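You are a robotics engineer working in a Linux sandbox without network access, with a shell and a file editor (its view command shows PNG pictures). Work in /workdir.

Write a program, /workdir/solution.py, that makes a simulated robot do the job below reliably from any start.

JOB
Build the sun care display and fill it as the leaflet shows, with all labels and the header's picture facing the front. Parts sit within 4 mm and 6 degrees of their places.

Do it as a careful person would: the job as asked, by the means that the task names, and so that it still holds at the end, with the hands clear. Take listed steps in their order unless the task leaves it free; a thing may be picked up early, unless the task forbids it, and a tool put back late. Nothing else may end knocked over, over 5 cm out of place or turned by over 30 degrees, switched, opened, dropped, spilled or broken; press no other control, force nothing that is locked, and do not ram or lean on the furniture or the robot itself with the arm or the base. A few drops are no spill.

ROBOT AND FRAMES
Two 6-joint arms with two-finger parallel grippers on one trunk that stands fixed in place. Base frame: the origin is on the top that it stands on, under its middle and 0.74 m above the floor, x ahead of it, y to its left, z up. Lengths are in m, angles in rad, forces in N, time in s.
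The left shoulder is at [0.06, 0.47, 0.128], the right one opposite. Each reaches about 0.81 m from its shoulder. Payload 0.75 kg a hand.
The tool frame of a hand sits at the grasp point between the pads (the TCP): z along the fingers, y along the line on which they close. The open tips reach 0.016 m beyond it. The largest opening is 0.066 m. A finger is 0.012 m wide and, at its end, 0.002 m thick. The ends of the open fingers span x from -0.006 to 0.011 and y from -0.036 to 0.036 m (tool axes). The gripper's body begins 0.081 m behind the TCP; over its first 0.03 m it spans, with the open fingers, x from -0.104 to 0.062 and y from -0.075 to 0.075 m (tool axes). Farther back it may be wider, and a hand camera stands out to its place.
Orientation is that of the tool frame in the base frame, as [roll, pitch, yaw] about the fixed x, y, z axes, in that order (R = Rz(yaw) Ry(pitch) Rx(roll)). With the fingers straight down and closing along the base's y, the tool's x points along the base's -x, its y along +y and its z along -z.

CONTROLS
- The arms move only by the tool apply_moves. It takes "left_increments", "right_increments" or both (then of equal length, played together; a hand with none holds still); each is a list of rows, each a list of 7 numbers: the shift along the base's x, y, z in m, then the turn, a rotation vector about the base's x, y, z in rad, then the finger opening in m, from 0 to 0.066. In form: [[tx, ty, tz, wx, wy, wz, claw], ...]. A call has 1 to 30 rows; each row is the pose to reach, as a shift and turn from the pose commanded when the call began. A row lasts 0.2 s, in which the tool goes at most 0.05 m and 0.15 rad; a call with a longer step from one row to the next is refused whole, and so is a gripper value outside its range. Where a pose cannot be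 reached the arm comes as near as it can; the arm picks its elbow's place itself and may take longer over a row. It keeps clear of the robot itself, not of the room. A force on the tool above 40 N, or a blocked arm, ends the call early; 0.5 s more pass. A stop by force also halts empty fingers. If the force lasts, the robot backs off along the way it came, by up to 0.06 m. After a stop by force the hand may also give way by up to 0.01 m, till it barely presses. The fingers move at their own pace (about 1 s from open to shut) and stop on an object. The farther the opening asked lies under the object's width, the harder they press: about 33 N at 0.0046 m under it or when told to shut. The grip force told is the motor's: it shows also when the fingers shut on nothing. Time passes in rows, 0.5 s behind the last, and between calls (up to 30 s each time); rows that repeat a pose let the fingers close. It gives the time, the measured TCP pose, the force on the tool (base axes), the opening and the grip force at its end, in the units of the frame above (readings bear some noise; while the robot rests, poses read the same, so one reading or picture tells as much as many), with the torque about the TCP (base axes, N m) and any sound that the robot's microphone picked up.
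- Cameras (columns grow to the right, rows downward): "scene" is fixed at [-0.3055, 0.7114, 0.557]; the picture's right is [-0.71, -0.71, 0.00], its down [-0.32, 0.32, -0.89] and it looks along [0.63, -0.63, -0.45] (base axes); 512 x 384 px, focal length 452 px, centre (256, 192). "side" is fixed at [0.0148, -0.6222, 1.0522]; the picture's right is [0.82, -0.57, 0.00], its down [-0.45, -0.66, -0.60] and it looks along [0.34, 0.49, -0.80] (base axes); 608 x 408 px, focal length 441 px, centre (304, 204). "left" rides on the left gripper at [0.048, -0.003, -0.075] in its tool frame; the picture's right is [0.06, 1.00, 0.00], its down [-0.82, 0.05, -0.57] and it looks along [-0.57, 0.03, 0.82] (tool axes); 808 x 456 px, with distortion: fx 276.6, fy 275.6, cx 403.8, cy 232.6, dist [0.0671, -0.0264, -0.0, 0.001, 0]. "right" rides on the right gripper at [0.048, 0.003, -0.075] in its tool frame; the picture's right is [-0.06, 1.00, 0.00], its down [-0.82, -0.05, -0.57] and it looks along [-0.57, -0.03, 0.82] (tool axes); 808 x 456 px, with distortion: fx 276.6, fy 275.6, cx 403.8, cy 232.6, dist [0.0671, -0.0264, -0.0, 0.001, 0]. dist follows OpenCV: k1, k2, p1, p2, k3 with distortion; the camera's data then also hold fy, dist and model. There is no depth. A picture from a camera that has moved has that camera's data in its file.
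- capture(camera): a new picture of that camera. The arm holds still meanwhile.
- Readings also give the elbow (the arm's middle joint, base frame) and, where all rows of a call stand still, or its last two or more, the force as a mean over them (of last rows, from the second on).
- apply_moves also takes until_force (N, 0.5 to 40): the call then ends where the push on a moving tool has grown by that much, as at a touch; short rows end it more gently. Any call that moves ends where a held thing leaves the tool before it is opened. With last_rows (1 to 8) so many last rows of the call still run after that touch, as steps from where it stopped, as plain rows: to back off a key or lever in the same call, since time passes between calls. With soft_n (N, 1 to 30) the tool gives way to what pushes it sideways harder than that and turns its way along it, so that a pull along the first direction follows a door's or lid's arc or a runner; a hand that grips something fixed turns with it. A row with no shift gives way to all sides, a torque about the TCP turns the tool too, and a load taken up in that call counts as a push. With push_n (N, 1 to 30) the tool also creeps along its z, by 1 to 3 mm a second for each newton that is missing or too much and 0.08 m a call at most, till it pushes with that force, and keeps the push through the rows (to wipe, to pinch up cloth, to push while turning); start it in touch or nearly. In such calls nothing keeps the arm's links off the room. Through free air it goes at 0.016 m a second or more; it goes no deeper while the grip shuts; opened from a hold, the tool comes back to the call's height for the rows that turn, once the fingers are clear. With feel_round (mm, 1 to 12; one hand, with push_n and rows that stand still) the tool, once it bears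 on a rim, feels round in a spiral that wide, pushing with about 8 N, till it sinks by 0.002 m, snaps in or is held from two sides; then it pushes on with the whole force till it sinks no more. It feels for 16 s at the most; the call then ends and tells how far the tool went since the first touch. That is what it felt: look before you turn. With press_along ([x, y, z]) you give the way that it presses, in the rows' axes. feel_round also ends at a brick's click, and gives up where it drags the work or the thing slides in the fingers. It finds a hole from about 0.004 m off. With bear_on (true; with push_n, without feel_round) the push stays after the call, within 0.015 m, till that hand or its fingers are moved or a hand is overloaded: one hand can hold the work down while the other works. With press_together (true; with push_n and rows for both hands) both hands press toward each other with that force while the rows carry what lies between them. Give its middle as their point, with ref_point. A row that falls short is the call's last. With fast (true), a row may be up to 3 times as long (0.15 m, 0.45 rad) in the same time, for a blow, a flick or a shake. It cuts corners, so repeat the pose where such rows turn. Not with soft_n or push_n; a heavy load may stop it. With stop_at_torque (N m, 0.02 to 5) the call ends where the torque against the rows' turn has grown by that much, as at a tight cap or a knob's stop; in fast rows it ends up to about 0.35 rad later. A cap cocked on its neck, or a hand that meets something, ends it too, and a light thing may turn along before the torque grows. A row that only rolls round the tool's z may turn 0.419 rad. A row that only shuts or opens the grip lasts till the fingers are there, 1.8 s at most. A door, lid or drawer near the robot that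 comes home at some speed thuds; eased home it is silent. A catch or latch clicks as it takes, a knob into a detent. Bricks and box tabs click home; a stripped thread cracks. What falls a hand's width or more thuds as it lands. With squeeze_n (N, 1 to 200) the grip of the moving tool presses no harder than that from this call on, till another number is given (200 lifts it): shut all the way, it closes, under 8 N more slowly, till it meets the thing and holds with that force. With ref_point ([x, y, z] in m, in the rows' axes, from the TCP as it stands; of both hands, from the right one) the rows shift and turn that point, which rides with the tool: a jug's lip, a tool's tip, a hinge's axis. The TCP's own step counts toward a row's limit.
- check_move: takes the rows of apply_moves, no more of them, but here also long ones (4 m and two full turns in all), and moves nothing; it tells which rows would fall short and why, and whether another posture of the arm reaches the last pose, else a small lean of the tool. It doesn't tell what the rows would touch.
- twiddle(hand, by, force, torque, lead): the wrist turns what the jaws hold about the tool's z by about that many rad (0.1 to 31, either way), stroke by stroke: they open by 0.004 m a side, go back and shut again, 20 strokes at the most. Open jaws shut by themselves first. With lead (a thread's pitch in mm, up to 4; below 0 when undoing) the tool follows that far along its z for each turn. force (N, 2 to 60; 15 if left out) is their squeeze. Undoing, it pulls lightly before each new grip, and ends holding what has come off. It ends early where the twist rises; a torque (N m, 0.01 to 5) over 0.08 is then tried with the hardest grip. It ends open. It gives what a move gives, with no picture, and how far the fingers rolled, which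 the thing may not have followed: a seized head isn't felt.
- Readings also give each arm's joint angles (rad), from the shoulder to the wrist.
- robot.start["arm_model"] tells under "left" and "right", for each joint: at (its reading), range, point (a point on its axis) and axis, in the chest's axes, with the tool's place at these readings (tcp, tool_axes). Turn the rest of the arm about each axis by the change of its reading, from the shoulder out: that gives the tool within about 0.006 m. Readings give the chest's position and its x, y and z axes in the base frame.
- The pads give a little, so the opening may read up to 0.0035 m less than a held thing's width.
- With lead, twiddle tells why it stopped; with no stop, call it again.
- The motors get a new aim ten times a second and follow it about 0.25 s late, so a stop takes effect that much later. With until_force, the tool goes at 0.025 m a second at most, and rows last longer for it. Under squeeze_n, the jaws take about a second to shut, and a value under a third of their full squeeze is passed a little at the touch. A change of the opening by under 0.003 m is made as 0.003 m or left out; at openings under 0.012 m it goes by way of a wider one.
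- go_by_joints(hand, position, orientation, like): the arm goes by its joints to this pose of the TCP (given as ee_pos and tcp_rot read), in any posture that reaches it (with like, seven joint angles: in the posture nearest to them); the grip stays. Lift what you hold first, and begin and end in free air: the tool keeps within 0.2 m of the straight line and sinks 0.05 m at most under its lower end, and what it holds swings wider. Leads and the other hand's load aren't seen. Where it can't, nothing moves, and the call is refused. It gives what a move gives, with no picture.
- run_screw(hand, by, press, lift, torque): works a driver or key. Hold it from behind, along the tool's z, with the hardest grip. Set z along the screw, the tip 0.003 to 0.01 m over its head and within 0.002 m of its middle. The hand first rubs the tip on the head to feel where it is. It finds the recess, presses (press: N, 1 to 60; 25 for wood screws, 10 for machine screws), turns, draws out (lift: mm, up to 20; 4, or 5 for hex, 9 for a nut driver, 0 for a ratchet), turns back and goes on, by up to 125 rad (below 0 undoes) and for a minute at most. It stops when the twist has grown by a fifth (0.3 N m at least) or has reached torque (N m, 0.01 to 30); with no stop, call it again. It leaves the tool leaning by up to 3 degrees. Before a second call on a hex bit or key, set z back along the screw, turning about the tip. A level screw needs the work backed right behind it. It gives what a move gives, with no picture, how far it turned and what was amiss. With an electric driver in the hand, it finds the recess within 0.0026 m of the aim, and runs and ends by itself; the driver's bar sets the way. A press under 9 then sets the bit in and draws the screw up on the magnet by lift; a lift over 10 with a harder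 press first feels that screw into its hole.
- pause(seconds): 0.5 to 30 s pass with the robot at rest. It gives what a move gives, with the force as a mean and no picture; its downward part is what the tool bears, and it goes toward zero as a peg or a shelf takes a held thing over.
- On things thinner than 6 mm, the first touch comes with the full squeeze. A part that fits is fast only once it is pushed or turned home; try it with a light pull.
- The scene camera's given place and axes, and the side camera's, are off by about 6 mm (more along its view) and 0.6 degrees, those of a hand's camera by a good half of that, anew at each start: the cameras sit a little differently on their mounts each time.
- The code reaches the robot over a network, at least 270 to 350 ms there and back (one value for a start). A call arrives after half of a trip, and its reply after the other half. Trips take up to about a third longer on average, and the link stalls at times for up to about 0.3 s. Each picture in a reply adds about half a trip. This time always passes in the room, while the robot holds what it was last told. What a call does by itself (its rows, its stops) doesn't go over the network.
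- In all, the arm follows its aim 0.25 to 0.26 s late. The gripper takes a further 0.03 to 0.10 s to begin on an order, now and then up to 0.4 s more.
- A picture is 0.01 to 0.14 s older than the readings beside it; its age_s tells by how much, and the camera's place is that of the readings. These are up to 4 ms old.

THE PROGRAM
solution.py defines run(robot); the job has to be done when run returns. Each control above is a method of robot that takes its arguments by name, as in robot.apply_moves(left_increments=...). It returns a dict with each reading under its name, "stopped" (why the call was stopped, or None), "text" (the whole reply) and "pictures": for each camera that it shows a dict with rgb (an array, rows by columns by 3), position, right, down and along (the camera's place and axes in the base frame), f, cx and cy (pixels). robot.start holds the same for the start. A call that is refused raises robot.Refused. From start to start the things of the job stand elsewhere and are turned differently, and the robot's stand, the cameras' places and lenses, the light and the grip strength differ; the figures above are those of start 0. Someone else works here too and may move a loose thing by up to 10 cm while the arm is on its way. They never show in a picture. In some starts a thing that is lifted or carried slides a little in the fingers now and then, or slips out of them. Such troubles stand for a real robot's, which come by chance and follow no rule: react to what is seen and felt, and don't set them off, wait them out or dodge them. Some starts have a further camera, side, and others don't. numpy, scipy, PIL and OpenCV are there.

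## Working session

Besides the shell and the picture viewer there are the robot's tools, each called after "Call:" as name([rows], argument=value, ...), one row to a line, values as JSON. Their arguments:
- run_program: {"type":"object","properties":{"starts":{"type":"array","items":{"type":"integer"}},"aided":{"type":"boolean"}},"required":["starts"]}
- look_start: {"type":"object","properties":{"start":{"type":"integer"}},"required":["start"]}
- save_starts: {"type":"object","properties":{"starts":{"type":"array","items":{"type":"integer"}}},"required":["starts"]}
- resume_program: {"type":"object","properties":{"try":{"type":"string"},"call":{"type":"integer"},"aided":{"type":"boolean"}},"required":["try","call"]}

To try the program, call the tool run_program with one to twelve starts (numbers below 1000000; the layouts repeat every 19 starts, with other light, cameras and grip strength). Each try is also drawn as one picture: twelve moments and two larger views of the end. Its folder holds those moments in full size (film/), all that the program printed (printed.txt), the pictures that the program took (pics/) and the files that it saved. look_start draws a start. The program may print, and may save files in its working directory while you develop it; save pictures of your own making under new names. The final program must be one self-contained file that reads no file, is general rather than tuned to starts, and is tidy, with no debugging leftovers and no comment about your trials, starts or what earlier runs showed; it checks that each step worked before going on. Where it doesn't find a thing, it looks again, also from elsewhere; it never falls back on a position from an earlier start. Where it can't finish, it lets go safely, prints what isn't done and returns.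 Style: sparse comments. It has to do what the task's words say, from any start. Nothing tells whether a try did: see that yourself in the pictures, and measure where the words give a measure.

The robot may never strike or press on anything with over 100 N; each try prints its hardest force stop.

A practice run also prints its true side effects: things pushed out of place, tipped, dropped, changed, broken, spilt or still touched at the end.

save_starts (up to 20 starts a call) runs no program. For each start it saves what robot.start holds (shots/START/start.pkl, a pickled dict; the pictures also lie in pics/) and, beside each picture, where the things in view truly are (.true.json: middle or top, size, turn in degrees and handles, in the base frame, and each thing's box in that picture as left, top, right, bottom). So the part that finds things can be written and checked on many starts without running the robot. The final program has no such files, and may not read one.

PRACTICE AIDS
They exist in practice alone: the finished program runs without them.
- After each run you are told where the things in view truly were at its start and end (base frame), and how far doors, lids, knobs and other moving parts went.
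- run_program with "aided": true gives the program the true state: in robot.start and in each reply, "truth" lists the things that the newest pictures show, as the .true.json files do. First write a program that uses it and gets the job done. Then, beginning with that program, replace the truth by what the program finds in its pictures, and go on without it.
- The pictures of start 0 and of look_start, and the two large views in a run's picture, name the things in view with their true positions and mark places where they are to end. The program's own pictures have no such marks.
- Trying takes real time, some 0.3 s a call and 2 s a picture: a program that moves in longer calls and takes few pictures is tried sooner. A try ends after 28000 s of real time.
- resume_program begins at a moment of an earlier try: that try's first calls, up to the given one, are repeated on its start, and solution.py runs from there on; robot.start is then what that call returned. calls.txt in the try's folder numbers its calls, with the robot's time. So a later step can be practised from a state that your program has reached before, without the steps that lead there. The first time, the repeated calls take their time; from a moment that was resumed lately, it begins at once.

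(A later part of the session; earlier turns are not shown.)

```bash
cd /workdir && cat src/h_eyes.py
```

```text
# ---------------------------------------------------------------- finding things

ON_TABLE = spread([3, 3, 0.15], [0.08, 0.08, 4])
BUMPED = spread([2, 2, 0], [0, 0, 2])
IN_SLOT = spread([0.8, 0.8, 0.4], [1.5, 0.6, 1.0])
PARK = np.array([-0.35, -0.35, 1.45, 0, 1.9, 0])
# waist angle, distance from the shoulder, heading and lean, for the right arm
SURVEY = [(62, 0.40, 35, 12), (68, 0.36, 95, 5), (45, 0.44, 20, 10), (50, 0.20, 60, 0), (66, 0.24, 135, 0),
          (15, 0.34, 0, 0), (10, 0.17, 10, 0), (-15, 0.30, 50, 0)]


class Thing(Frame):
    def __init__(self, belief, kind):
        super().__init__(belief)
        self.kind, self.known, self.faced = kind, False, True
        self.depth, self.tried = 0.0, []

    @property
    def middle(self):
        return apply(self.T, self.kind.shape.middle)


class Cell:
    """The arms, the things on the table, and the means to see them."""

    def __init__(self, robot):
        self.belief, self.things = Belief(), []
        self.arms = self.left, self.right = [Arm(robot, hand, self.belief) for hand in SIDE]
        self.rng = np.random.default_rng(0)
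        self.plinth = self.add(PLINTH)
        for arm in self.arms:
            arm.sample = arm.view(robot.start["pictures"][arm.hand])

    def add(self, kind):
        self.things.append(Thing(self.belief, kind))
        return self.things[-1]

    def other(self, arm):
        return self.right if arm is self.left else self.left

    def bodies(self, without=(), arm=None, moved=None):
        """Everything solid as (pose, solids); with an arm given, the other arm too."""
        bodies = [((moved or {}).get(t, t.T), t.kind.shape.solids) for t in self.things if t.known and t not in without]
        bodies += [(np.eye(4), FIXED)] + [(pose(a.shoulder * [1, 1, 0]), FEET) for a in self.arms]
        return bodies + (arm_bodies(self.other(arm)) if arm else [])

    def blockers(self, camera, bodies):
        back = inv(camera)
        return [(back @ T, solids) for T, solids in bodies]

    # ---- moving about

    def go(self, arm, q):
        if q is None:
            raise Trouble("a pose is out of reach")
        balls, up = hand_balls(arm.gap), None
        if arm.load:
            hull = apply(arm.load.local, arm.load.kind.hull)
            balls, up = np.vstack([balls, np.c_[hull, np.full(len(hull), MM)]]), arm.load.local[:3, 2]
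        route = Room(arm, self.bodies([arm.load], arm)).route(q, balls, up)
        if route is None:
            raise Trouble("there is no clear way")
        stopped = arm.follow(route[0][1:], route[1][1:] * (0.75 if arm.load else 1.0))
        if stopped:
            raise Trouble("the arm stopped: " + stopped)

    def park(self, arm):
        q = PARK * [-arm.side, 1, 1, 1, 1, 1]
        if np.abs(arm.q - q).max() > 0.1:
            self.go(arm, q)

    def viewpoint(self, arm, thing, base=None, keys=None, wish=None, avoid=()):
        """The joint angles from which a picture tells most about a thing's key points, relative to a base."""
        shape, T, mount = thing.kind.shape, thing.T, arm.camera.local
        if keys is None:
            keys = shape.corners * ([0, 0, 1] if thing.kind.round else 1)
        centre, size = apply(T, (keys.min(0) + keys.max(0)) / 2), np.linalg.norm(np.ptp(keys, axis=0))
        n = 2500
        heading, lean, aim = (self.rng.uniform(a, b, n) * DEG for a, b in ((0, 360), (0, 62), (12, 36)))
        R = Rotation.from_euler("yz", np.c_[np.pi - lean, heading]).as_matrix()
        ray = R[:, :, 2] * np.cos(aim)[:, None] - R[:, :, 0] * np.sin(aim)[:, None]
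        tools = np.tile(np.eye(4), (n, 1, 1))
        tools[:, :3, :3] = R
        tools[:, :3, 3] = centre - ray * (0.11 + 0.2 * size + 0.25 * self.rng.random((n, 1)) ** 2) - R @ mount[:3, 3]
        q = angles(tools, arm.shoulder)
        q = q[within(q)]
        if not len(q):
            return None
        gap, low, tools = Room(arm, [*self.bodies((), arm), *avoid]).clearance(q, hand_balls(OPEN))
        eyes = (tools @ mount)[:, :3, 3]
        merit = -0.12 * np.abs(q - arm.q).sum(1) - 5 * np.maximum(TRAVEL - low, 0) - 20 * np.maximum(0.04 - gap, 0)
        if wish:
            merit += wish(eyes)
        rough = merit - np.log(np.linalg.norm(eyes - centre, axis=1)) + self.rng.normal(0, 0.5, len(q))
        order = [k for k in np.argsort(-rough) if gap[k] > 0.022 and low[k] > 0.04][:36]
        doubt = self.belief.doubt(base, thing) + spread(0.3, 0.2)
        lever = np.vstack([np.c_[np.eye(3), np.cross(p, np.eye(3))] * [[1], [1], [0.6]] for p in keys])
        watched = [(t, self.bodies([t], arm)) for t in (thing, base) if t]
        best = None, -np.inf
        for k in order:
            camera, infos = tools[k] @ mount, [0.0, 0.0]
            for j, (t, bodies) in enumerate(watched):
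                X = inv(camera) @ t.T
                index, _, normals, _ = arm.sample.trace(t.kind.shape, X, self.blockers(camera, bodies))
                if len(index) < 35:
                    break
                J = arm.sample.slopes(t.kind.shape.points[index], X, normals) @ adjoint(inv(t.T) @ T)
                infos[j] = J.T @ J * min(1.0, 40 / len(J)) * 2
            if np.ndim(infos[0]):
                shake = np.linalg.inv(np.linalg.inv(spread(0.8, 0.2)) + infos[1])
                info = np.linalg.solve(np.eye(6) + infos[0] @ shake, infos[0])
                left = np.linalg.solve(np.eye(6) + doubt @ info, doubt)
                value = merit[k] - np.log(np.trace(lever @ left @ lever.T))
                if value > best[1]:
                    best = q[k], value
        return best[0]

    def look(self, arm, *things):
        """Takes a picture and follows the things in it. Returns it, and what became of each."""
        view = arm.look()
        if arm.load is None and arm.gap > OPEN - 0.003:
            arm.sample = view
        return view, [self.track(view, thing) for thing in things]

    # ---- reading pictures

    def fit(self, view, kind, X, doubt, blockers):
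        """A trustworthy fit, False if the thing is not there, None if the picture cannot tell."""
        if len(view.trace(kind.shape, X, blockers)[0]) < 30:
            return None
        fit = view.find(kind.shape, X, doubt, blockers)
        if not fit or fit.count < 20 or fit.surprise > 18 or fit.share < (0.6 if kind.paint else 0.5):
            return False
        for colour, points in list(kind.paint.items())[:1]:
            points = apply(fit.X, points)
            shown, right = view.coloured(colour, points[view.sees(points, blockers)])
            edge_on = kind is HEADER and unit(inv(fit.X)[:3, 3] - kind.shape.middle)[1] > -0.3
            if shown.sum() > 3 and right.sum() < 0.4 * shown.sum() and not edge_on:
                return False
        return fit

    def track(self, view, thing):
        camera = view.arm.camera
        X, doubt = self.belief.relate(camera, thing)[0], self.belief.doubt(camera, thing)
        blockers = self.blockers(camera.T, self.bodies([thing], view.arm))
        fit = self.fit(view, thing.kind, X, 2 * doubt + spread(0.3, 0.15), blockers)
        if not fit:
            return fit
        self.belief.see(view.arm, thing, fit)
        if thing.kind.ink is not None:
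            self.read_label(view, thing, fit.X, blockers)
        elif not thing.faced:
            self.read_patch(view, thing, fit.X, blockers)
        return True

    def read_patch(self, view, thing, X, blockers):
        """Tells a flat thing's front from its back."""
        colour, points = thing.kind.patch
        facing = -unit(inv(X)[:3, 3] - thing.kind.shape.middle)[1]
        points = apply(X, points * MM * [1, np.sign(facing), 1])
        shown, right = view.coloured(colour, points[view.sees(points, blockers, 2 * MM)])
        if abs(facing) > 0.45 and shown.sum() >= 0.7 * len(points) and not 0.25 < right.sum() / shown.sum() < 0.55:
            if (right.sum() > 0.4 * shown.sum()) != (facing > 0):
                thing.put(thing.parent, thing.local @ pose(R=rz(np.pi)), self.belief.doubt(thing.parent, thing))
            thing.faced = True

    def read_label(self, view, thing, X, blockers):
        """Finds how a bottle is turned from its lettering."""
        around, z = np.meshgrid(np.arange(360) * DEG, np.arange(56, 31, -1.0))
        normals = np.stack([np.sin(around), -np.cos(around), 0 * z], -1)
        points, eye = (normals * 16.9 + UP * z[..., None]) * MM, inv(X)[:3, 3]
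        shown = view.sees(apply(X, points.reshape(-1, 3)), blockers, MM).reshape(z.shape).all(0)
        weight = np.clip(((unit(eye - points) * normals).sum(2)[12] - 0.25) * 2.5, 0, 1) * shown
        grey = view.sample(view.project(apply(X, points)), view.smooth())[..., :2].mean(2)
        ink = 1 - grey / (grey[[0, 1, -1]].mean(0) + 1)
        ink = np.array([ink[a:b].mean(0) for a, b in ((3, 7), (7, 12), (14, 18), (18, 23))])
        model = np.array([np.interp(np.arange(-54, 55), np.arange(-40, 41, 2), line, 0, 0) for line in thing.kind.ink])
        window = (np.arange(360)[:, None] + np.arange(-54, 55)) % 360
        w, seen = weight[window][:, None], ink[:, window].transpose(1, 0, 2)
        seen, model = (v - (v * w).sum((1, 2), keepdims=True) / (4 * w.sum(2, keepdims=True) + 1e-9) for v in (seen, model[None]))
        power = (w * model ** 2).sum((1, 2))
        agree = (w * seen * model).sum((1, 2))
        match = agree / np.sqrt(power * (w * seen ** 2).sum((1, 2)) + 1e-9)
        cover = weight[window][:, 20:-20].mean(1)
        match[(cover < 0.6) | (agree < 0.012 * power)] = 0
        k = match.argmax()
        thing.tried.append(apply(thing.T, eye))
        if match[k] > 0.68:
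            turned = wrap(k * DEG)
            if not thing.faced or abs(turned) > 15 * DEG:
                thing.put(thing.parent, thing.local @ pose(R=rz(turned)), spread(1, [0.2, 0.2, 20]) if thing.parent is None
                          else spread(1.5, [2, 2, 20]))
            self.belief.assume(view.arm.camera, thing, X @ pose(R=rz(turned)), spread(50, [50, 50, 1.2 / cover[k] ** 2]))
            thing.faced = True

    def guesses(self, kind, views, rests):
        """The poses on the table that best explain a kind's colours in the pictures, with their scores."""
        eyes = [(view, inv(view.arm.camera_at(view.reading))) for view in views]
        main = next(iter(kind.paint))

        def poses(x):
            T = np.tile(np.eye(4), (len(x), 1, 1))
            T[:, :3, :3], T[:, :2, 3] = Rotation.from_rotvec(x[:, 2:3] * UP).as_matrix(), x[:, :2]
            return T @ np.array(rests)[x[:, 3].astype(int)]

        def score(x):
            T, total = poses(x), 0
            for view, back in eyes:
                X, value = back @ T, 0
                for colour, points in [*kind.paint.items(), (None, kind.halo)]:
                    shown, right = view.coloured(colour or main, points @ X[:, :3, :3].transpose(0, 2, 1) + X[:, None, :3, 3])
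                    value = value + ((right.mean(1) - 0.5 * shown.mean(1)) / len(kind.paint) if colour else -0.4 * right.mean(1))
                total = total + np.maximum(value, -0.15)
            return total

        seeds, grid = [], lattice(np.arange(-0.08, 0.8, 0.008), np.arange(-0.75, 0.72, 0.008), [0])
        for k, rest in enumerate(rests):
            for anchor in apply(rest, self.rng.permutation(kind.paint[main])[:3]):
                votes = [view.coloured(main, apply(back, grid + anchor * UP)) for view, back in eyes]
                votes = np.maximum(sum(1.3 * right - 0.3 * shown for shown, right in votes), 0) ** 2
                if votes.any():
                    spot = grid[self.rng.choice(len(grid), 900, p=votes / votes.sum())]
                    yaw = self.rng.uniform(-np.pi, np.pi, 900)
                    spot -= Rotation.from_rotvec(yaw[:, None] * UP).apply(anchor)
                    seeds.append(np.c_[spot[:, :2], yaw, np.full(900, k)])
        if not seeds:
            return []
        x, room = np.vstack(seeds), Room(self.right, self.bodies())
        for size in (1, 0.6, 0.35, 0.2, 0):
            middles = poses(x) @ np.r_[kind.shape.middle, 1]
            value, best = score(x) - 9 * (room.gaps(middles[:, :3], 0) < 0), []
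            for k in np.argsort(-value)[:600]:
                if len(best) < 6 and all(np.linalg.norm(middles[k] - middles[b]) > 0.03 or x[k, 3] != x[b, 3] or
                                         not kind.round and abs(wrap(x[k, 2] - x[b, 2])) > 0.6 for b in best):
                    best.append(k)
            value, x = value[best], x[best]
            if size:
                x = np.vstack([x, np.repeat(x, 70, 0) + self.rng.normal(size=(70 * len(x), 4)) * size * [0.014, 0.014, 0.25, 0]])
        return [(v, T) for v, T in zip(value, poses(x)) if v > 0.12]

    def search(self, thing, views, lying=False):
        """Looks for a thing anywhere on the table in these pictures."""
        kind, thing.known, best = thing.kind, False, (0, None)
        for value, T in self.guesses(kind, views, kind.rests if lying else kind.rests[:1])[:5]:
            A, fits = adjoint(pose(R=T[:3, :3].T)), []
            doubt = A @ (spread([6, 6, 1], [0.4, 0.4, 8]) if lean_of(T) < 0.1 else spread([7, 7, 3], [6, 6, 8])) @ A.T
            if kind is HEADER:
                doubt += spread(0, [2, 0, 0])
            cameras = [view.arm.camera_at(view.reading) for view in views]
            for k in np.argsort([np.linalg.norm(camera[:3, 3] - T[:3, 3]) for camera in cameras]):
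                X = inv(cameras[k]) @ T
                shake = self.belief.doubt(views[k].arm.camera, self.plinth) if kind is not PLINTH else spread(10, 2.5)
                shake = adjoint(inv(T) @ self.plinth.T) @ shake @ adjoint(inv(T) @ self.plinth.T).T if kind is not PLINTH else shake
                fit = self.fit(views[k], kind, X, doubt + 2 * shake, self.blockers(cameras[k], self.bodies()))
                if fit is not None:
                    fits.append((fit.merit, cameras[k] @ fit.X) if fit else (0, T))
                if len(fits) == 3:
                    break
            merit, found = max(fits, key=lambda f: f[0], default=(0, T))
            total = value + 2 * sum(f[0] for f in fits)
            if (merit > 0 or not len(kind.grips) and kind is not PLINTH) and total > best[0]:
                best = total, found, T
        if best[1] is None:
            return False
        _, found, T = best
        if lean_of(T) < 0.1:
            thing.put(None, upright(found, T[2, 3]), ON_TABLE + spread(0, [2 * (kind is HEADER), 0, 0]))
        else:
            thing.put(None, found, spread(3, 5))
        thing.known, thing.tried, thing.faced = True, [], kind.patch is None and kind.ink is None
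        return True

    # ---- getting to know the table

    def survey_pose(self, arm, waist, reach, heading, lean):
        way = rz(-arm.side * waist * DEG) @ X_AXIS
        return arm.solve(pose(arm.shoulder * [1, 1, 0] + way * reach + UP * 0.31, pointing(-arm.side * heading * DEG, lean * DEG)))

    def survey(self, arm, stations):
        """Pictures from high up; the plinth in them shows how far off the arm's readings are."""
        views = []
        for station in stations:
            q = self.survey_pose(arm, *station)
            if q is not None:
                self.go(arm, q)
                views.append(self.look(arm)[0])
                if not self.plinth.known and self.search(self.plinth, views[-1:]):
                    self.plinth.loosen(spread([20, 20, 0], [0, 0, 4]))
                if self.plinth.known:
                    self.track(views[-1], self.plinth)
        return views

    def random_stations(self, n):
        return self.rng.uniform([-20, 0.18, -30, 0], [70, 0.48, 140, 20], (n, 4))

    def calibrate(self, arm):
        """Finds the camera's seat from the fingertips."""
        for _ in range(3):
            view = View(arm.robot.capture(camera=arm.hand)["pictures"][arm.hand], arm.lens.x)
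            X, doubt = self.belief.relate(arm.camera, arm.wrist)[0], self.belief.doubt(arm.camera, arm.wrist)
            fit = view.find(finger_edges(arm.gap), X, doubt)
            if fit and fit.share > 0.6:
                self.belief.see(arm, arm.wrist, fit)
                return
            self.go(arm, self.survey_pose(arm, 20, 0.3, self.rng.uniform(0, 60), 0))
        raise Trouble("the fingertips do not show")

    def relocate(self, thing, arm, views=()):
        """Finds a thing that is not where it was, from near its last place and then from farther off."""
        near, views, thing.known = thing.middle, list(views), False
        for attempt in range(10):
            if views and self.search(thing, views[-4:], lying=True) and np.linalg.norm(thing.middle - near) < 0.16 + 0.1 * attempt:
                return
            thing.known = False
            for _ in range(200):
                heading = self.rng.uniform(-np.pi, np.pi)
                spot = near * [1, 1, 0] + self.rng.normal(0, 0.02 + 0.015 * attempt, 3) * [1, 1, 0] - rz(heading) @ X_AXIS * 0.07
                q = arm.solve(pose(spot + UP * self.rng.uniform(0.2, 0.31), pointing(heading, self.rng.uniform(0, 0.5))))
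                if q is not None and Room(arm, self.bodies((), arm)).clearance(q, hand_balls(OPEN))[0][0] > 0.04:
                    self.go(arm, q)
                    views.append(self.look(arm)[0])
                    break
        raise Trouble(f"the {thing.kind.name} is nowhere to be seen")
```

```bash
cd /workdir && cat src/i_job.py dev/tail.py
```

```text
# ---------------------------------------------------------------- choosing grips

BACK = 0.06
HOVER = 0.014
SLACK = 0.007


class Seat:
    """Where a thing belongs: on which other, in what pose, and how deep it goes in."""

    def __init__(self, thing, parent, place, depth, yaw=0.0):
        self.thing, self.parent, self.depth = thing, parent, depth * MM
        self.local = pose(np.array(place) * MM, rz(yaw * DEG))
        n = thing.kind.turns or 24
        self.variants = np.array([self.local @ pose(R=rz(2 * np.pi * k / n)) for k in range(n)])

    def error(self):
        """The thing's offset from the nearest pose that counts as right."""
        now = inv(self.parent.T) @ self.thing.T
        if self.thing.kind.turns == 0:
            return offset(self.local @ pose(R=rz(yaw_of(now))), now)
        return min((offset(local, now) for local in self.variants), key=lambda x: abs(x[5]))


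def backed_off(tools, distance):
    out = np.array(tools)
    out[..., :3, 3] += unit(0.5 * UP - out[..., :3, 2]) * distance
    return out


def prices(arm, kind, places, grips, depth, room=None, stage="hold"):
    """How awkward each grip is for an arm at each of a thing's poses; infinite if it does not work.

    Without a room, only the reach counts.
    """
    shape, tools = (len(places), len(grips)), (places[:, None] @ grips[stage]).reshape(-1, 4, 4)
    own = kind.shape.distance(BODY[:, :3] @ grips[stage][:, :3, :3].transpose(0, 2, 1) + grips[stage][:, None, :3, 3])
    own, widths, costs = (np.tile(v, len(places)) for v in ((own - BODY[:, 3]).min(1), grips["width"], grips["cost"]))
    lifted = [pose(UP * h) @ tools for h in (depth / 2 + 0.007, depth + HOVER + 0.006)]
    q = angles(np.stack([tools, *lifted, *(backed_off(tools, BACK * s) for s in (0.3, 0.6, 1))], 1), arm.shoulder)
    ok = within(q).all(1) & (np.ptp(q, axis=1).max(1) < 1) & (own > 0.003)
    q = np.nan_to_num(q)
    tight = np.maximum(1 - np.minimum(q - LOW, HIGH - q).min(1) / [0.05, 0.15, 0.35, 0.2, 0.15, 0.1], 0)
    price = np.where(ok, costs / 2 + (tight ** 2).sum(1) + 0.2 * q[:, 0, 3] ** 2, np.inf)
    for width in np.unique(widths[ok]) if room else ():
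        rows = np.flatnonzero(ok & (widths == width))
        balls = hand_balls(min(width + 2 * SLACK, OPEN))
        for part in np.array_split(rows, 1 + len(rows) // 300):
            gap, low = (v.reshape(len(part), -1).min(1) for v in room.clearance(q[part].reshape(-1, 6), balls)[:2])
            gap = np.minimum(gap, own[part])
            price[part] += np.where((gap > 0.003) & (low > 0.0005), 4 * np.maximum(1 - gap / 0.016, 0) ** 2, np.inf)
    return price.reshape(shape)


def cheapest(grips, price, most):
    index = np.argsort(price)[:min(np.isfinite(price).sum(), most)]
    return grips[index], price[index]


class Planner(Cell):
    def __init__(self, robot):
        super().__init__(robot)
        add, plinth = self.add, self.plinth
        self.holder, self.stand, self.header, self.topper, self.shelf = (add(k) for k in (HOLDER, STAND, HEADER, TOPPER, SHELF))
        self.supports = add(SUPPORT), add(SUPPORT)
        self.scenery = add(LEAFLET), add(BALL)
        self.seats = [Seat(support, plinth, (x, 28, 12), 14, 90) for support, x in zip(self.supports, (118, -118))]
        self.seats += [Seat(self.shelf, plinth, (0, 28, 66), 17), Seat(self.header, plinth, (0, 70, 8), 18),
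                       Seat(self.topper, self.header, (0, 0, 175), 30)]
        self.seats += [Seat(add(kind), self.shelf, (x, 0, 4), 10) for kind, x in ((GREEN, -72), (CARTON, 0), (WHITE, 72))]
        self.seats += [Seat(add(kind), plinth, (x, -44, 14), 12) for kind, x in zip(TUBES + [BALM] * 2, (-62, 0, 62, -122, 122))]

    def rooms(self, thing, moved=None):
        return {arm: Room(arm, self.bodies([thing], moved=moved)) for arm in self.arms}

    def foresee(self, seat):
        """The poses that will have changed by the time that a seat's turn has come."""
        moved = {}
        for s in self.seats[:self.seats.index(seat)]:
            if s.thing.parent is not s.parent:
                moved[s.thing] = moved.get(s.parent, s.parent.T) @ s.local
        return moved

    def takes(self, thing, rooms):
        """For each arm the best grips for taking a thing as it stands, with their prices."""
        kind = thing.kind
        return {arm: cheapest(kind.grips, prices(arm, kind, thing.T[None], kind.grips, thing.depth, rooms[arm], "take")[0],
                              200 if kind.turns else 40) for arm in self.arms}

    def straight_in(self, seat, takes, rooms):
        """The best way to bring a thing into its seat in one go: price, arm, grip, parent and pose."""
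        best = (np.inf,)
        for arm, (grips, price) in takes.items():
            if len(grips):
                total = price + prices(arm, seat.thing.kind, seat.parent.T @ seat.variants, grips, seat.depth, rooms[arm])
                v, g = np.unravel_index(total.argmin(), total.shape)
                if total[v, g] < best[0]:
                    best = total[v, g], arm, grips[g], seat.parent, seat.variants[v]
        return best

    def by_way_of_table(self, seat, takes, rooms):
        """The same with a stop on a free spot of the table, from which it can be taken anew when its turn has come."""
        kind, moved = seat.thing.kind, self.foresee(seat)
        later, goals = self.rooms(seat.thing, moved), moved.get(seat.parent, seat.parent.T) @ seat.variants[:2]
        ends = {arm: cheapest(kind.grips, prices(arm, kind, goals, kind.grips, seat.depth, later[arm]).min(0), 16) for arm in self.arms}
        spots = lattice(np.arange(0.13, 0.5, 0.03), np.arange(-0.5, 0.35, 0.03), np.arange(12) * np.pi / 6)
        places = np.array([pose([x, y, 0], rz(yaw)) for x, y, yaw in spots])
        feet = thinned(kind.hull * [1, 1, 0], 0.016) + 0.01 * UP
        gap = rooms[self.right].gaps(feet @ places[:, :3, :3].transpose(0, 2, 1) + places[:, None, :3, 3], 0).min(1)
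        places, crowd = places[gap > 0.02], 2 * (1 - gap[gap > 0.02] / Room.REACH) ** 2
        for now, then in (({}, {}), (rooms, later)):
            first, second = ({arm: price[:24] + prices(arm, kind, places, grips[:24], 0.0, room.get(arm))
                              for arm, (grips, price) in leg.items() if len(grips)} for leg, room in ((takes, now), (ends, then)))
            if not first or not second or not len(places):
                return (np.inf,)
            total = crowd + np.hstack(list(first.values())).min(1) + np.minimum(np.hstack(list(second.values())).min(1), 30)
            keep = np.argsort(total + (0 if now else self.rng.random(len(total))))[:60]
            places, crowd = places[keep], crowd[keep]
        arm = min(first, key=lambda a: first[a][keep[0]].min())
        return total[keep[0]] + 2, arm, takes[arm][0][first[arm][keep[0]].argmin()], None, places[0]

    def plan(self, seat, aside=False):
        """The arm and grip to use next, and the parent and pose to bring the thing to."""
        rooms = self.rooms(seat.thing)
        takes = self.takes(seat.thing, rooms)
        best = (np.inf,) if aside else self.straight_in(seat, takes, rooms)
        if best[0] > 6 and seat.thing.kind not in (SUPPORT, HEADER, TOPPER):
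            best = min(best, self.by_way_of_table(seat, takes, rooms), key=lambda way: way[0])
        if not np.isfinite(best[0]):
            raise Trouble(f"there is no grip for the {seat.thing.kind.name}")
        return best[1:]

    def gets_shut_in(self, seat):
        """Whether the display will be in the way of taking a thing."""
        now, then = (min(price.min(initial=99) for _, price in self.takes(seat.thing, self.rooms(seat.thing, moved)).values())
                     for moved in (None, self.foresee(seat)))
        return then > now + 2.5


# ---------------------------------------------------------------- handling things

SNUG = (0.5, 0.5, 1.5, 0.9, 0.9, 0.9)
EASY = (1.2, 1.2, 1.5, 1.5, 1.5, 1.5)


class Job(Planner):
    def __init__(self, robot):
        super().__init__(robot)
        self.done = []

    # ---- taking stock

    def stock_holder(self, views):
        """Finds the part holder, and which way round it stands from the topper in it."""
        if not self.search(self.holder, views):
            return False
        votes = []
        for flip in (0, np.pi):
            points = apply(self.holder.T @ pose(R=rz(flip)) @ pose([0.065, 0, 0.014]), TOPPER.paint["gold"])
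            votes.append(sum(view.coloured("gold", apply(inv(view.arm.camera_at(view.reading)), points))[1].sum() for view in views))
        self.holder.local = self.holder.local @ pose(R=rz(np.pi * (votes[1] > votes[0])))
        for thing, x, z, yaw in ((self.supports[0], -90, 8, 90), (self.supports[1], -30, 8, 90), (self.topper, 65, 14, 0)):
            thing.put(self.holder, pose(np.array([x, 0, z]) * MM, rz(yaw * DEG)), IN_SLOT)
            thing.known, thing.depth = True, (22 - z) * MM
        return True

    def search(self, thing, views, lying=False):
        found = super().search(thing, views, lying)
        if found and thing is self.header:
            self.stand.put(None, upright(thing.T, 0), ON_TABLE)
            self.stand.known, thing.depth = True, 16 * MM
        return found

    def take_stock(self):
        views = []
        for arm in self.arms:
            arm.line(shifted(arm.tool, [-0.02, 0, 0.31 - arm.tool[2, 3]]), jaw=OPEN)
        for arm in self.arms:
            self.go(arm, self.survey_pose(arm, 0, 0.3, 0, 0))
            self.calibrate(arm)
        for arm, stations in ((self.left, SURVEY[:4] + SURVEY[5:6]), (self.right, SURVEY)):
            views += self.survey(arm, stations)
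            self.park(arm)
        loose = [seat.thing for seat in self.seats[5:]]
        for attempt in range(4):
            if self.plinth.known:
                for thing in (self.header, *self.scenery, self.shelf, *loose):
                    if not thing.known:
                        self.search(thing, views)
                if not self.holder.known:
                    self.stock_holder(views)
            missing = [t for t in (self.plinth, self.holder, self.header, self.shelf, *loose) if not t.known]
            if not missing:
                return
            arm = self.left if missing[0] in (self.holder, self.header) else self.right
            views += self.survey(arm, self.random_stations(4))
            self.park(arm)
        raise Trouble("not found: " + ", ".join(t.kind.name for t in missing))

    def inspect(self, thing):
        """Looks at a thing from near by until its place and its front are known."""
        def wish(eyes):
            ways = unit(apply(inv(thing.T), eyes) - thing.kind.shape.middle)
            if thing.faced:
                return 0 * ways[:, 0]
            if thing.kind.patch:
                return 4 * np.minimum(np.abs(ways[:, 1]), 0.75)
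            fresh = np.ones(len(eyes))
            for eye in thing.tried:
                fresh = np.minimum(fresh, (1 - unit(ways[:, :2]) @ unit(apply(inv(thing.T), eye)[:2])) / 1.3)
            return 5 * fresh + 3 * np.minimum(np.hypot(*ways[:, :2].T), 0.8)

        root = thing.parent or thing
        for _ in range(7):
            arm = self.left if thing.middle[1] > 0.03 else self.right
            self.park(self.other(arm))
            root.loosen(BUMPED if root.parent is None else 0)
            self.go(arm, self.viewpoint(arm, thing, wish=wish))
            view, seen = self.look(arm, *dict.fromkeys((root, thing)))
            if seen[-1] and thing.faced:
                return
            if seen[0] is False and not seen[-1]:
                self.relocate(root, arm, [view])
        raise Trouble(f"the {thing.kind.name} cannot be made out")

    # ---- picking up

    def pick(self, arm, thing, grip):
        kind, take, width = thing.kind, grip["take"], grip["width"]
        root, planned = thing.parent or thing, thing.T
        self.park(self.other(arm))
        self.go(arm, arm.solve(backed_off(thing.T @ take, BACK)))
        root.loosen(BUMPED if root.parent is None else 0)
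        view, seen = self.look(arm, *dict.fromkeys((root, thing)))
        moved = offset(planned, thing.T)
        if seen[-1] is False or np.linalg.norm(moved[:3]) > 0.008 or np.linalg.norm(moved[3:]) > 10 * DEG:
            raise Trouble(f"the {kind.name} is not where it was")
        arm.line(backed_off(thing.T @ take, 0.03), jaw=width + 2 * SLACK)
        arm.settle(backed_off(thing.T @ take, 0.03), PAD, EASY, 2)
        if arm.line(thing.T @ take, 0.2):
            raise Trouble("the fingers met something")
        if self.look(arm, thing)[1][0] is False:
            raise Trouble(f"the {kind.name} is not between the fingers")
        arm.settle(thing.T @ take, PAD, (0.8, 0.8, 1.0, 1.5, 1.5, 1.5), 3)
        arm.set_jaw(0, squeeze_n=kind.squeeze)
        if not max(width - 0.005, 0.0005) < arm.gap < width + 0.006:
            raise Trouble(f"the fingers did not close on the {kind.name}")
        held = self.belief.relate(arm.wrist, thing)[0]
        spot = apply(held @ take, PAD)
        square = pose(spot * [1, 0, 1], turn(np.cross(held[:3, :3] @ grip["hold"][:3, 1], Y_AXIS))) @ pose(-spot)
        A = adjoint(inv(square @ held) @ pose(PAD))
        thing.put(arm.wrist, square @ held, A @ spread([1, 0.5, 1], [1.5, 2.5, 2]) @ A.T)
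        arm.load, arm.width = thing, arm.gap
        rise, thing.depth = planned[:3, 2] * (thing.depth + HOVER + 0.005) if thing.depth else UP * 0.02, 0.0
        stopped = arm.line(shifted(arm.tool, rise), 0.15, free=False)
        if stopped:
            raise Trouble("lifting stopped: " + stopped)
        self.check_hold(arm)

    def check_hold(self, arm, watcher=None, *also):
        """Sees how a thing lies in the fingers, which it may have slid in."""
        thing = arm.load
        if arm.gap < max(arm.width - 0.006, 0.0005):
            raise Trouble(f"the {thing.kind.name} has slipped out")
        A = adjoint(inv(thing.local) @ pose(PAD))
        view, seen = self.look(watcher or arm, *also)
        for slide in (spread([0.3, 0.1, 0.4], [0.2, 0.5, 0.2]), spread([4, 0.3, 6], [2, 8, 3])):
            thing.loosen(A @ slide @ A.T)
            found = self.track(view, thing)
            if found is not False:
                break
        return found

    # ---- putting down

    def let_go(self, arm, parent, depth):
        thing, arm.load = arm.load, None
        thing.hang_on(parent)
        thing.depth = depth
        arm.set_jaw(arm.gap + 0.012)
        arm.line(backed_off(arm.tool, BACK), 0.25, free=False)
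        arm.set_jaw(OPEN)

    def wiggle(self, arm, place, radius):
        """Rubs the foot of a held thing about, with the shoulder still."""
        t = np.linspace(0, 2 * np.pi, 31)[:, None] * self.rng.choice([-1, 1], 3)
        waves = radius * np.sin(t * [2, 3, 1])
        moves = np.c_[waves[:, :2] @ place[:3, :2].T, np.zeros((31, 2)), 0.6 * waves[:, 2] / max(arm.load.kind.shape.high[0], 0.05)]
        scale = 1 / (UNITS * [0.3, 0.3, 0.3, 1, 1, 0.3])
        J = scale[:, None] * arm.jacobian(arm.load.local[:3, 3]) * [1, 0, 1, 1, 1, 1]
        return arm.creep(np.diff(moves, axis=0) * scale @ J @ np.linalg.inv(J.T @ J + np.eye(6) / 0.1 ** 2))

    def feed(self, arm, place, depth):
        """Lowers a held thing into its place: onward while it follows, with a growing wiggle while it does not."""
        thing, start, asked, stalls = arm.load, arm.tool, arm.q, 0
        tip, axis = thing.local[:3, 3], place[:3, 2]

        def height():
            return (thing.T[:3, 3] - place[:3, 3]) @ axis

        top = height()
        while stalls < 6:
            before = height()
            inside = before < depth - 0.002
            goal = shifted(start, axis * (min(before, depth) - top - 0.0035 - 0.002 * inside - 0.0005 * stalls))
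            now = arm.pose_at(asked)
            step = arm.step_for(np.r_[apply(goal, tip) - apply(now, tip), turn_of(goal @ inv(now))], tip, (0.4, 0.4, 0.6, 0.6, 0.6, 0.4))
            asked = asked + step
            stopped = arm.creep([step / 4] * 4)
            if stalls and not stopped:
                stopped = self.wiggle(arm, place, 0.0015 if inside else 0.0012 + 0.0007 * stalls)
            if stopped:
                raise Trouble("pushing stopped: " + stopped)
            if height() < min(before, depth) - 0.0018:
                stalls = 0
            elif height() < 0.0012 + 0.0003 * stalls:
                return True
            else:
                stalls += 1
        return False

    def put_down(self, arm, place):
        thing = arm.load
        self.go(arm, arm.solve(shifted(place, UP * (HOVER + 0.006)) @ inv(thing.local)))
        self.check_hold(arm)
        arm.line(shifted(place, UP * 0.004) @ inv(thing.local), 0.15)
        if not self.feed(arm, place, 0.0):
            raise Trouble(f"the {thing.kind.name} does not reach the table")
        self.let_go(arm, None, 0.0)
        thing.put(None, upright(thing.T, 0), ON_TABLE)

    def insert(self, arm, seat, local):
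        thing, parent, watcher = seat.thing, seat.parent, self.other(arm)
        shape = thing.kind.shape
        keys = shape.corners[shape.corners[:, 2] < 0.003] * ([0, 0, 1] if thing.kind.round else 1)
        keys = np.vstack([keys, keys + 0.03 * UP])
        around = [parent] if parent is self.plinth else [self.plinth, parent]
        tolerance = SNUG[:5] + (min(SNUG[5], 0.4 * MM / shape.high[0] / DEG),)

        def tool(height):
            return parent.T @ local @ pose(UP * (seat.depth + height)) @ inv(thing.local)

        def measure(*arms):
            return [self.check_hold(arm, a, *around) for a in arms]

        self.go(arm, arm.solve(tool(HOVER)))
        self.plinth.loosen(BUMPED / 4)
        measure(arm)
        seated = tool(-seat.depth)
        avoid = [body for T in (seated, backed_off(seated, BACK)) for body in arm_bodies(arm, angles(T, arm.shoulder))]
        for attempt in range(3):
            self.go(watcher, self.viewpoint(watcher, thing, parent, keys, avoid=avoid))
            if measure(watcher)[0] and np.sqrt(np.diag(self.belief.doubt(parent, thing))[:2].max()) < 0.45 * MM:
                break
        for attempt in range(3):
            arm.line(tool(0.005), 0.15, free=not attempt)
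            arm.settle(tool(0.004), thing.local[:3, 3], EASY, 2)
            measure(arm, watcher)
            arm.settle(tool(0.003), thing.local[:3, 3], tolerance)
            if self.feed(arm, parent.T @ local, seat.depth):
                break
        else:
            raise Trouble(f"the {thing.kind.name} does not go in")
        measure(watcher)
        self.let_go(arm, parent, seat.depth)
        thing.loosen(IN_SLOT)
        self.look(watcher, *around, thing)
        self.look(arm, *around, thing)

    def seated(self, seat):
        x = seat.error()
        return seat.thing.parent is seat.parent and np.hypot(*x[:2]) < 0.003 and abs(x[2]) < 0.002 and np.abs(x[3:]).max() < 4 * DEG

    def recover(self):
        for arm in self.arms:
            if arm.load:
                raise Trouble("stuck")
            if arm.jaw < OPEN:
                arm.set_jaw(arm.gap + 0.012)
                arm.line(backed_off(arm.tool, BACK), 0.25, free=False)
                arm.set_jaw(OPEN)

    def install(self, seat, aside=False):
        thing = seat.thing
        for attempt in range(6):
            try:
                self.inspect(thing)
                arm, grip, parent, local = self.plan(seat, aside)
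                self.pick(arm, thing, grip)
                if parent is None:
                    self.put_down(arm, local)
                    if aside:
                        return
                else:
                    self.insert(arm, seat, local)
                    self.seated(seat)
                    return
            except Trouble:
                self.recover()
        raise Trouble("given up")

    def work(self):
        self.take_stock()
        for seat in self.seats[len(self.done):]:
            if seat.thing is self.header:
                for later in self.seats[5:]:
                    if self.gets_shut_in(later):
                        self.install(later, aside=True)
            self.install(seat)
            self.done.append(seat)
        for arm in self.arms:
            self.park(arm)


def run(robot):
    Job(robot).work()


# ================= development only
import pickle as _pk, time as _time, traceback as _tb, os as _os, json as _json
_CFG = _json.load(open('/workdir/tmp/cfg.json')) if _os.path.exists('/workdir/tmp/cfg.json') else {}
_NAME = {'plinth': 'display plinth', 'part holder': 'slotted part', 'board holder': 'slotted board', 'shelf': 'display shelf', 'carton': 'cooling',
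         'lip balm': 'lip', 'support': 'shelf support', 'topper': 'sun topper'}
class _D:
    rec = []; fits = []; out = None; t = 0; calls = 0; pics = 0; truth = []; job = None; depth = 0; last = {}
def _f(x, d=1): return '[' + ' '.join(f'{v:.{d}f}' for v in np.ravel(x)) + ']'
def note(*a):
    _D.out.write(f'{_D.calls:4d} {_D.t:6.1f} ' + ' ' * _D.depth + ' '.join(map(str, a)) + '\n'); _D.out.flush()
class _Spy:
    def __init__(s, r): s.r = r; s.start = r.start; s.Refused = r.Refused; _D.truth = r.start.get('truth', [])
    def __getattr__(s, n):
        def f(**k):
            try: m = getattr(s.r, n)(**k)
            except s.Refused as e:
                _D.rec.append((n, k, str(e))); _D.calls += 1; note('REFUSED', n, e); raise
            _D.calls += 1; _D.t = m.get('t', _D.t) or _D.t; _D.truth = m.get('truth') or _D.truth; _D.pics += n == 'capture'
            if 'left_ee_pos' in m: _D.last = m
            c = dict(m); c['pictures'] = {h: {a: b for a, b in p.items() if a != 'rgb'} for h, p in (m.get('pictures') or {}).items()}
            _D.rec.append((n, k, c))
            extra = [l for l in m['text'].split('\n') if l.strip() and not l.startswith(('left_', 'right_', 't:', 'chest', 'taken')) and 'allow a turn' not in l]
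            if extra and n != 'capture': note('TEXT', n, ' / '.join(extra)[:300])
            return m
        return f
def _terr(thing):
    k = thing.kind; c = [t for t in _D.truth if t['name'].startswith(_NAME.get(k.name, k.name.split()[0]))]
    if not c or not thing.known: return ''
    m = thing.middle; t = min(c, key=lambda t: np.linalg.norm(m - t['centre']))
    dy = wrap((yaw_of(thing.T) - (t['yaw'] + 90 * (k is SUPPORT)) * DEG) * (k.turns or 0)) / (k.turns or 1) / DEG
    return f"err{_f((m - t['centre']) / MM)} {dy:.1f}d lean {lean_of(thing.T) / DEG:.1f}/{t['tilt']}"
def _spy(cls, name, before=None, after=None):
    if not hasattr(cls, name): return
    old = getattr(cls, name)
    def new(s, *a, **k):
        if before: note(before(s, *a, **k)); _D.depth += 1
        try: o = old(s, *a, **k)
        except Trouble as e:
            if not hasattr(e, 'told'): e.told = 1; note('TROUBLE', e, '/'.join(f.name for f in _tb.extract_tb(e.__traceback__) if f.name != 'new'))
            raise
        finally: _D.depth -= bool(before)
        if after:
            t = after(s, o, *a, **k)
            if t: note(t)
        return o
    setattr(cls, name, new)
def _nm(x):
    if isinstance(x, Arm): return x.hand[0].upper()
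    if isinstance(x, Thing): return x.kind.name
    if isinstance(x, Seat): return x.thing.kind.name
    return str(x) if isinstance(x, (int, float, np.integer, str)) else ''
_oldview = Arm.view
def _view(s, p): v = _oldview(s, p); v.n = _D.pics; v.mount = s.camera.local; v.gap = s.gap; v.lens = s.lens.x; return v
Arm.view = _view
_oldfind = View.find
def _find(s, shape, X, doubt, bl=()):
    f = _oldfind(s, shape, X, doubt, bl); _D.fit = f; _D.X = X; return f
View.find = _find
_oldfit = Cell.fit
def _fit(s, view, kind, X, *a, **k):
    _D.fit = None; o = _oldfit(s, view, kind, X, *a, **k); f = _D.fit
    _D.fits.append(dict(n=view.n, hand=view.arm.hand, kind=kind.name, exp=X, X=f.X if f else None, ok=bool(o), lens=view.lens, mount=view.mount, gap=view.gap, share=f.share if f else 0))
    _D.said = (f'n{f.count} s{f.share:.2f} u{f.surprise:.1f} d{_f(offset(X, f.X) / [MM, MM, MM, DEG, DEG, DEG])}' if f else '')
    return o
Cell.fit = _fit
_spy(Cell, 'track', None, lambda s, o, v, t, *a, **k: f"#{v.n}{_nm(v.arm)} {_nm(t)} {o} {_D.said} {_terr(t)}{'' if t.faced else ' unfaced'}")
_spy(Job, 'search', None, lambda s, o, t, *a, **k: f"search {_nm(t)} {o} {_f(t.middle / MM, 0)} {_terr(t)}")
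for _n in ('install', 'inspect', 'pick', 'insert', 'put_down', 'let_go', 'relocate', 'take_stock', 'park', 'recover', 'verify', 'stage', 'press', 'feed'):
    _spy(Job, _n, lambda s, *a, _n=_n, **k: _n.upper() + ' ' + ' '.join(map(_nm, a)))
def _plan(s, o, seat, *a, **k):
    G = o[1]['take']
    return f"plan {_nm(o[0])} w{o[1]['width'] / MM:.0f} spot{_f(apply(G, PAD) / MM, 0)} z{_f(G[:3, 2], 2)} x{_f(G[:3, 0], 2)} {'STAGE ' + _f(o[3][:2, 3] / MM, 0) if o[2] is None else ''}"
_spy(Job, 'plan', None, _plan)
_spy(Job, 'seated', None, lambda s, o, seat: f"seated {_nm(seat)} {o} {_f(seat.error() / [MM, MM, MM, DEG, DEG, DEG])}")
_spy(Arm, 'line', None, lambda s, o, T, *a, **k: f"line {_nm(s)} {_f(T[:3, 3] / MM)} miss{_f((s.tool[:3, 3] - T[:3, 3]) / MM)}{_f(turn_of(s.tool @ inv(T)) / DEG)} F{_f(_D.last[s.hand + '_contact_force'], 0)} gap {s.gap / MM:.1f} {o or ''}")
def _where(s):
    j = _D.job; t = s.load
    if not t: return ''
    seat = [x for x in j.seats if x.thing is t][0]; x = seat.error() / UNITS; x[2] -= seat.depth / MM
    return 'at' + _f(x) if abs(x[:3]).max() < 50 else f'z {t.T[2, 3] / MM:.1f}'
_spy(Arm, 'creep', None, lambda s, o, steps: f"{'wiggle' if len(steps) > 20 else 'creep'} {_nm(s)} {_f(np.sum(steps, 0) / MM, 0) if len(steps) <= 20 else ''} {_where(s)} F{_f(_D.last[s.hand + '_contact_force'], 0)} {o or ''}")
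_spy(Arm, 'set_jaw', None, lambda s, o, j, **k: f"jaw {_nm(s)} {j / MM:.1f} -> {s.gap / MM:.1f} {_D.last[s.hand + '_grip_force']}N {o or ''}")
_spy(Cell, 'go', None, lambda s, o, arm, q, *a, **k: f"go {_nm(arm)} {_f(arm.tool[:3, 3] / MM, 0)} q{_f(q, 2)} miss{_f((arm.tool[:3, 3] - arm.pose_at(q)[:3, 3]) / MM)}")
_KINDS = {k.name: k for v in list(globals().values()) for k in (v if isinstance(v, list) else [v]) if isinstance(k, Kind)}
class _P(_pk.Pickler):
    def persistent_id(s, o):
        if isinstance(o, _Spy): return 'robot', 0
        if isinstance(o, Kind): return 'kind', o.name
        if isinstance(o, type) and globals().get(o.__name__) is o and o.__module__ == Kind.__module__: return 'class', o.__name__
def _load(path, robot):
    class U(_pk.Unpickler):
        def persistent_load(s, p): return robot if p[0] == 'robot' else _KINDS[p[1]] if p[0] == 'kind' else globals()[p[1]]
    return U(open(path, 'rb')).load()
def _save(job, tag):
    keep = [a.sample for a in job.arms]
    for a in job.arms:
        a.sample = v = object.__new__(View); v.__dict__.update({k: x for k, x in keep[job.arms.index(a)].__dict__.items() if k not in ('rgb', 'image', 'light', 'ridges', 'hsv', 'paints')})
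    with open(f'ck_{_D.calls}.pkl', 'wb') as f: _P(f).dump((job, _D.calls, _D.pics))
    for a, v in zip(job.arms, keep): a.sample = v
    note('CHECKPOINT', tag)
class _Stop(BaseException): pass
_oldinstall = Job.install
def _install(s, seat, *a, **k):
    if not _D.depth and not _CFG.get('nock'): _save(s, _nm(seat))
    if s.seats.index(seat) >= _CFG.get('upto', 99): raise _Stop
    return _oldinstall(s, seat, *a, **k)
Job.install = _install
_oldinit, _oldrun = Job.__init__, run
def _init(s, robot):
    if robot.start.get('t', 0) > 0.5 or 'arm_model' not in robot.start:
        job, _D.calls, _D.pics = _load(_CFG['resume'], robot); _D.first = _D.pics
        s.__dict__.update(job.__dict__); Job.take_stock = lambda s: None
    else: _oldinit(s, robot)
    _D.job = s
Job.__init__ = _init
def run(robot):
    _D.out = open('log.txt', 'w'); _D.first = 0; t0 = _time.process_time()
    start = dict(robot.start); start['pictures'] = {h: p for h, p in start.get('pictures', {}).items() if h in SIDE}
    try: _oldrun(_Spy(robot))
    except _Stop: pass
    except Exception as e:
        note(_tb.format_exc()); print('CRASH', repr(e)[:200], '/'.join(f'{f.name}' for f in _tb.extract_tb(e.__traceback__) if f.name != 'new'))
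    for t in _D.job.things: note('END', _nm(t), _f(t.middle / MM), _terr(t))
    print(f'calls {_D.calls} pics {_D.pics} t {_D.t:.0f} cpu {_time.process_time() - t0:.0f} done {len(_D.job.done)}')
    if not _CFG.get('norec'): _pk.dump(dict(start=start, rec=_D.rec, fits=_D.fits, first=_D.first), open('rec.pkl', 'wb'))
```

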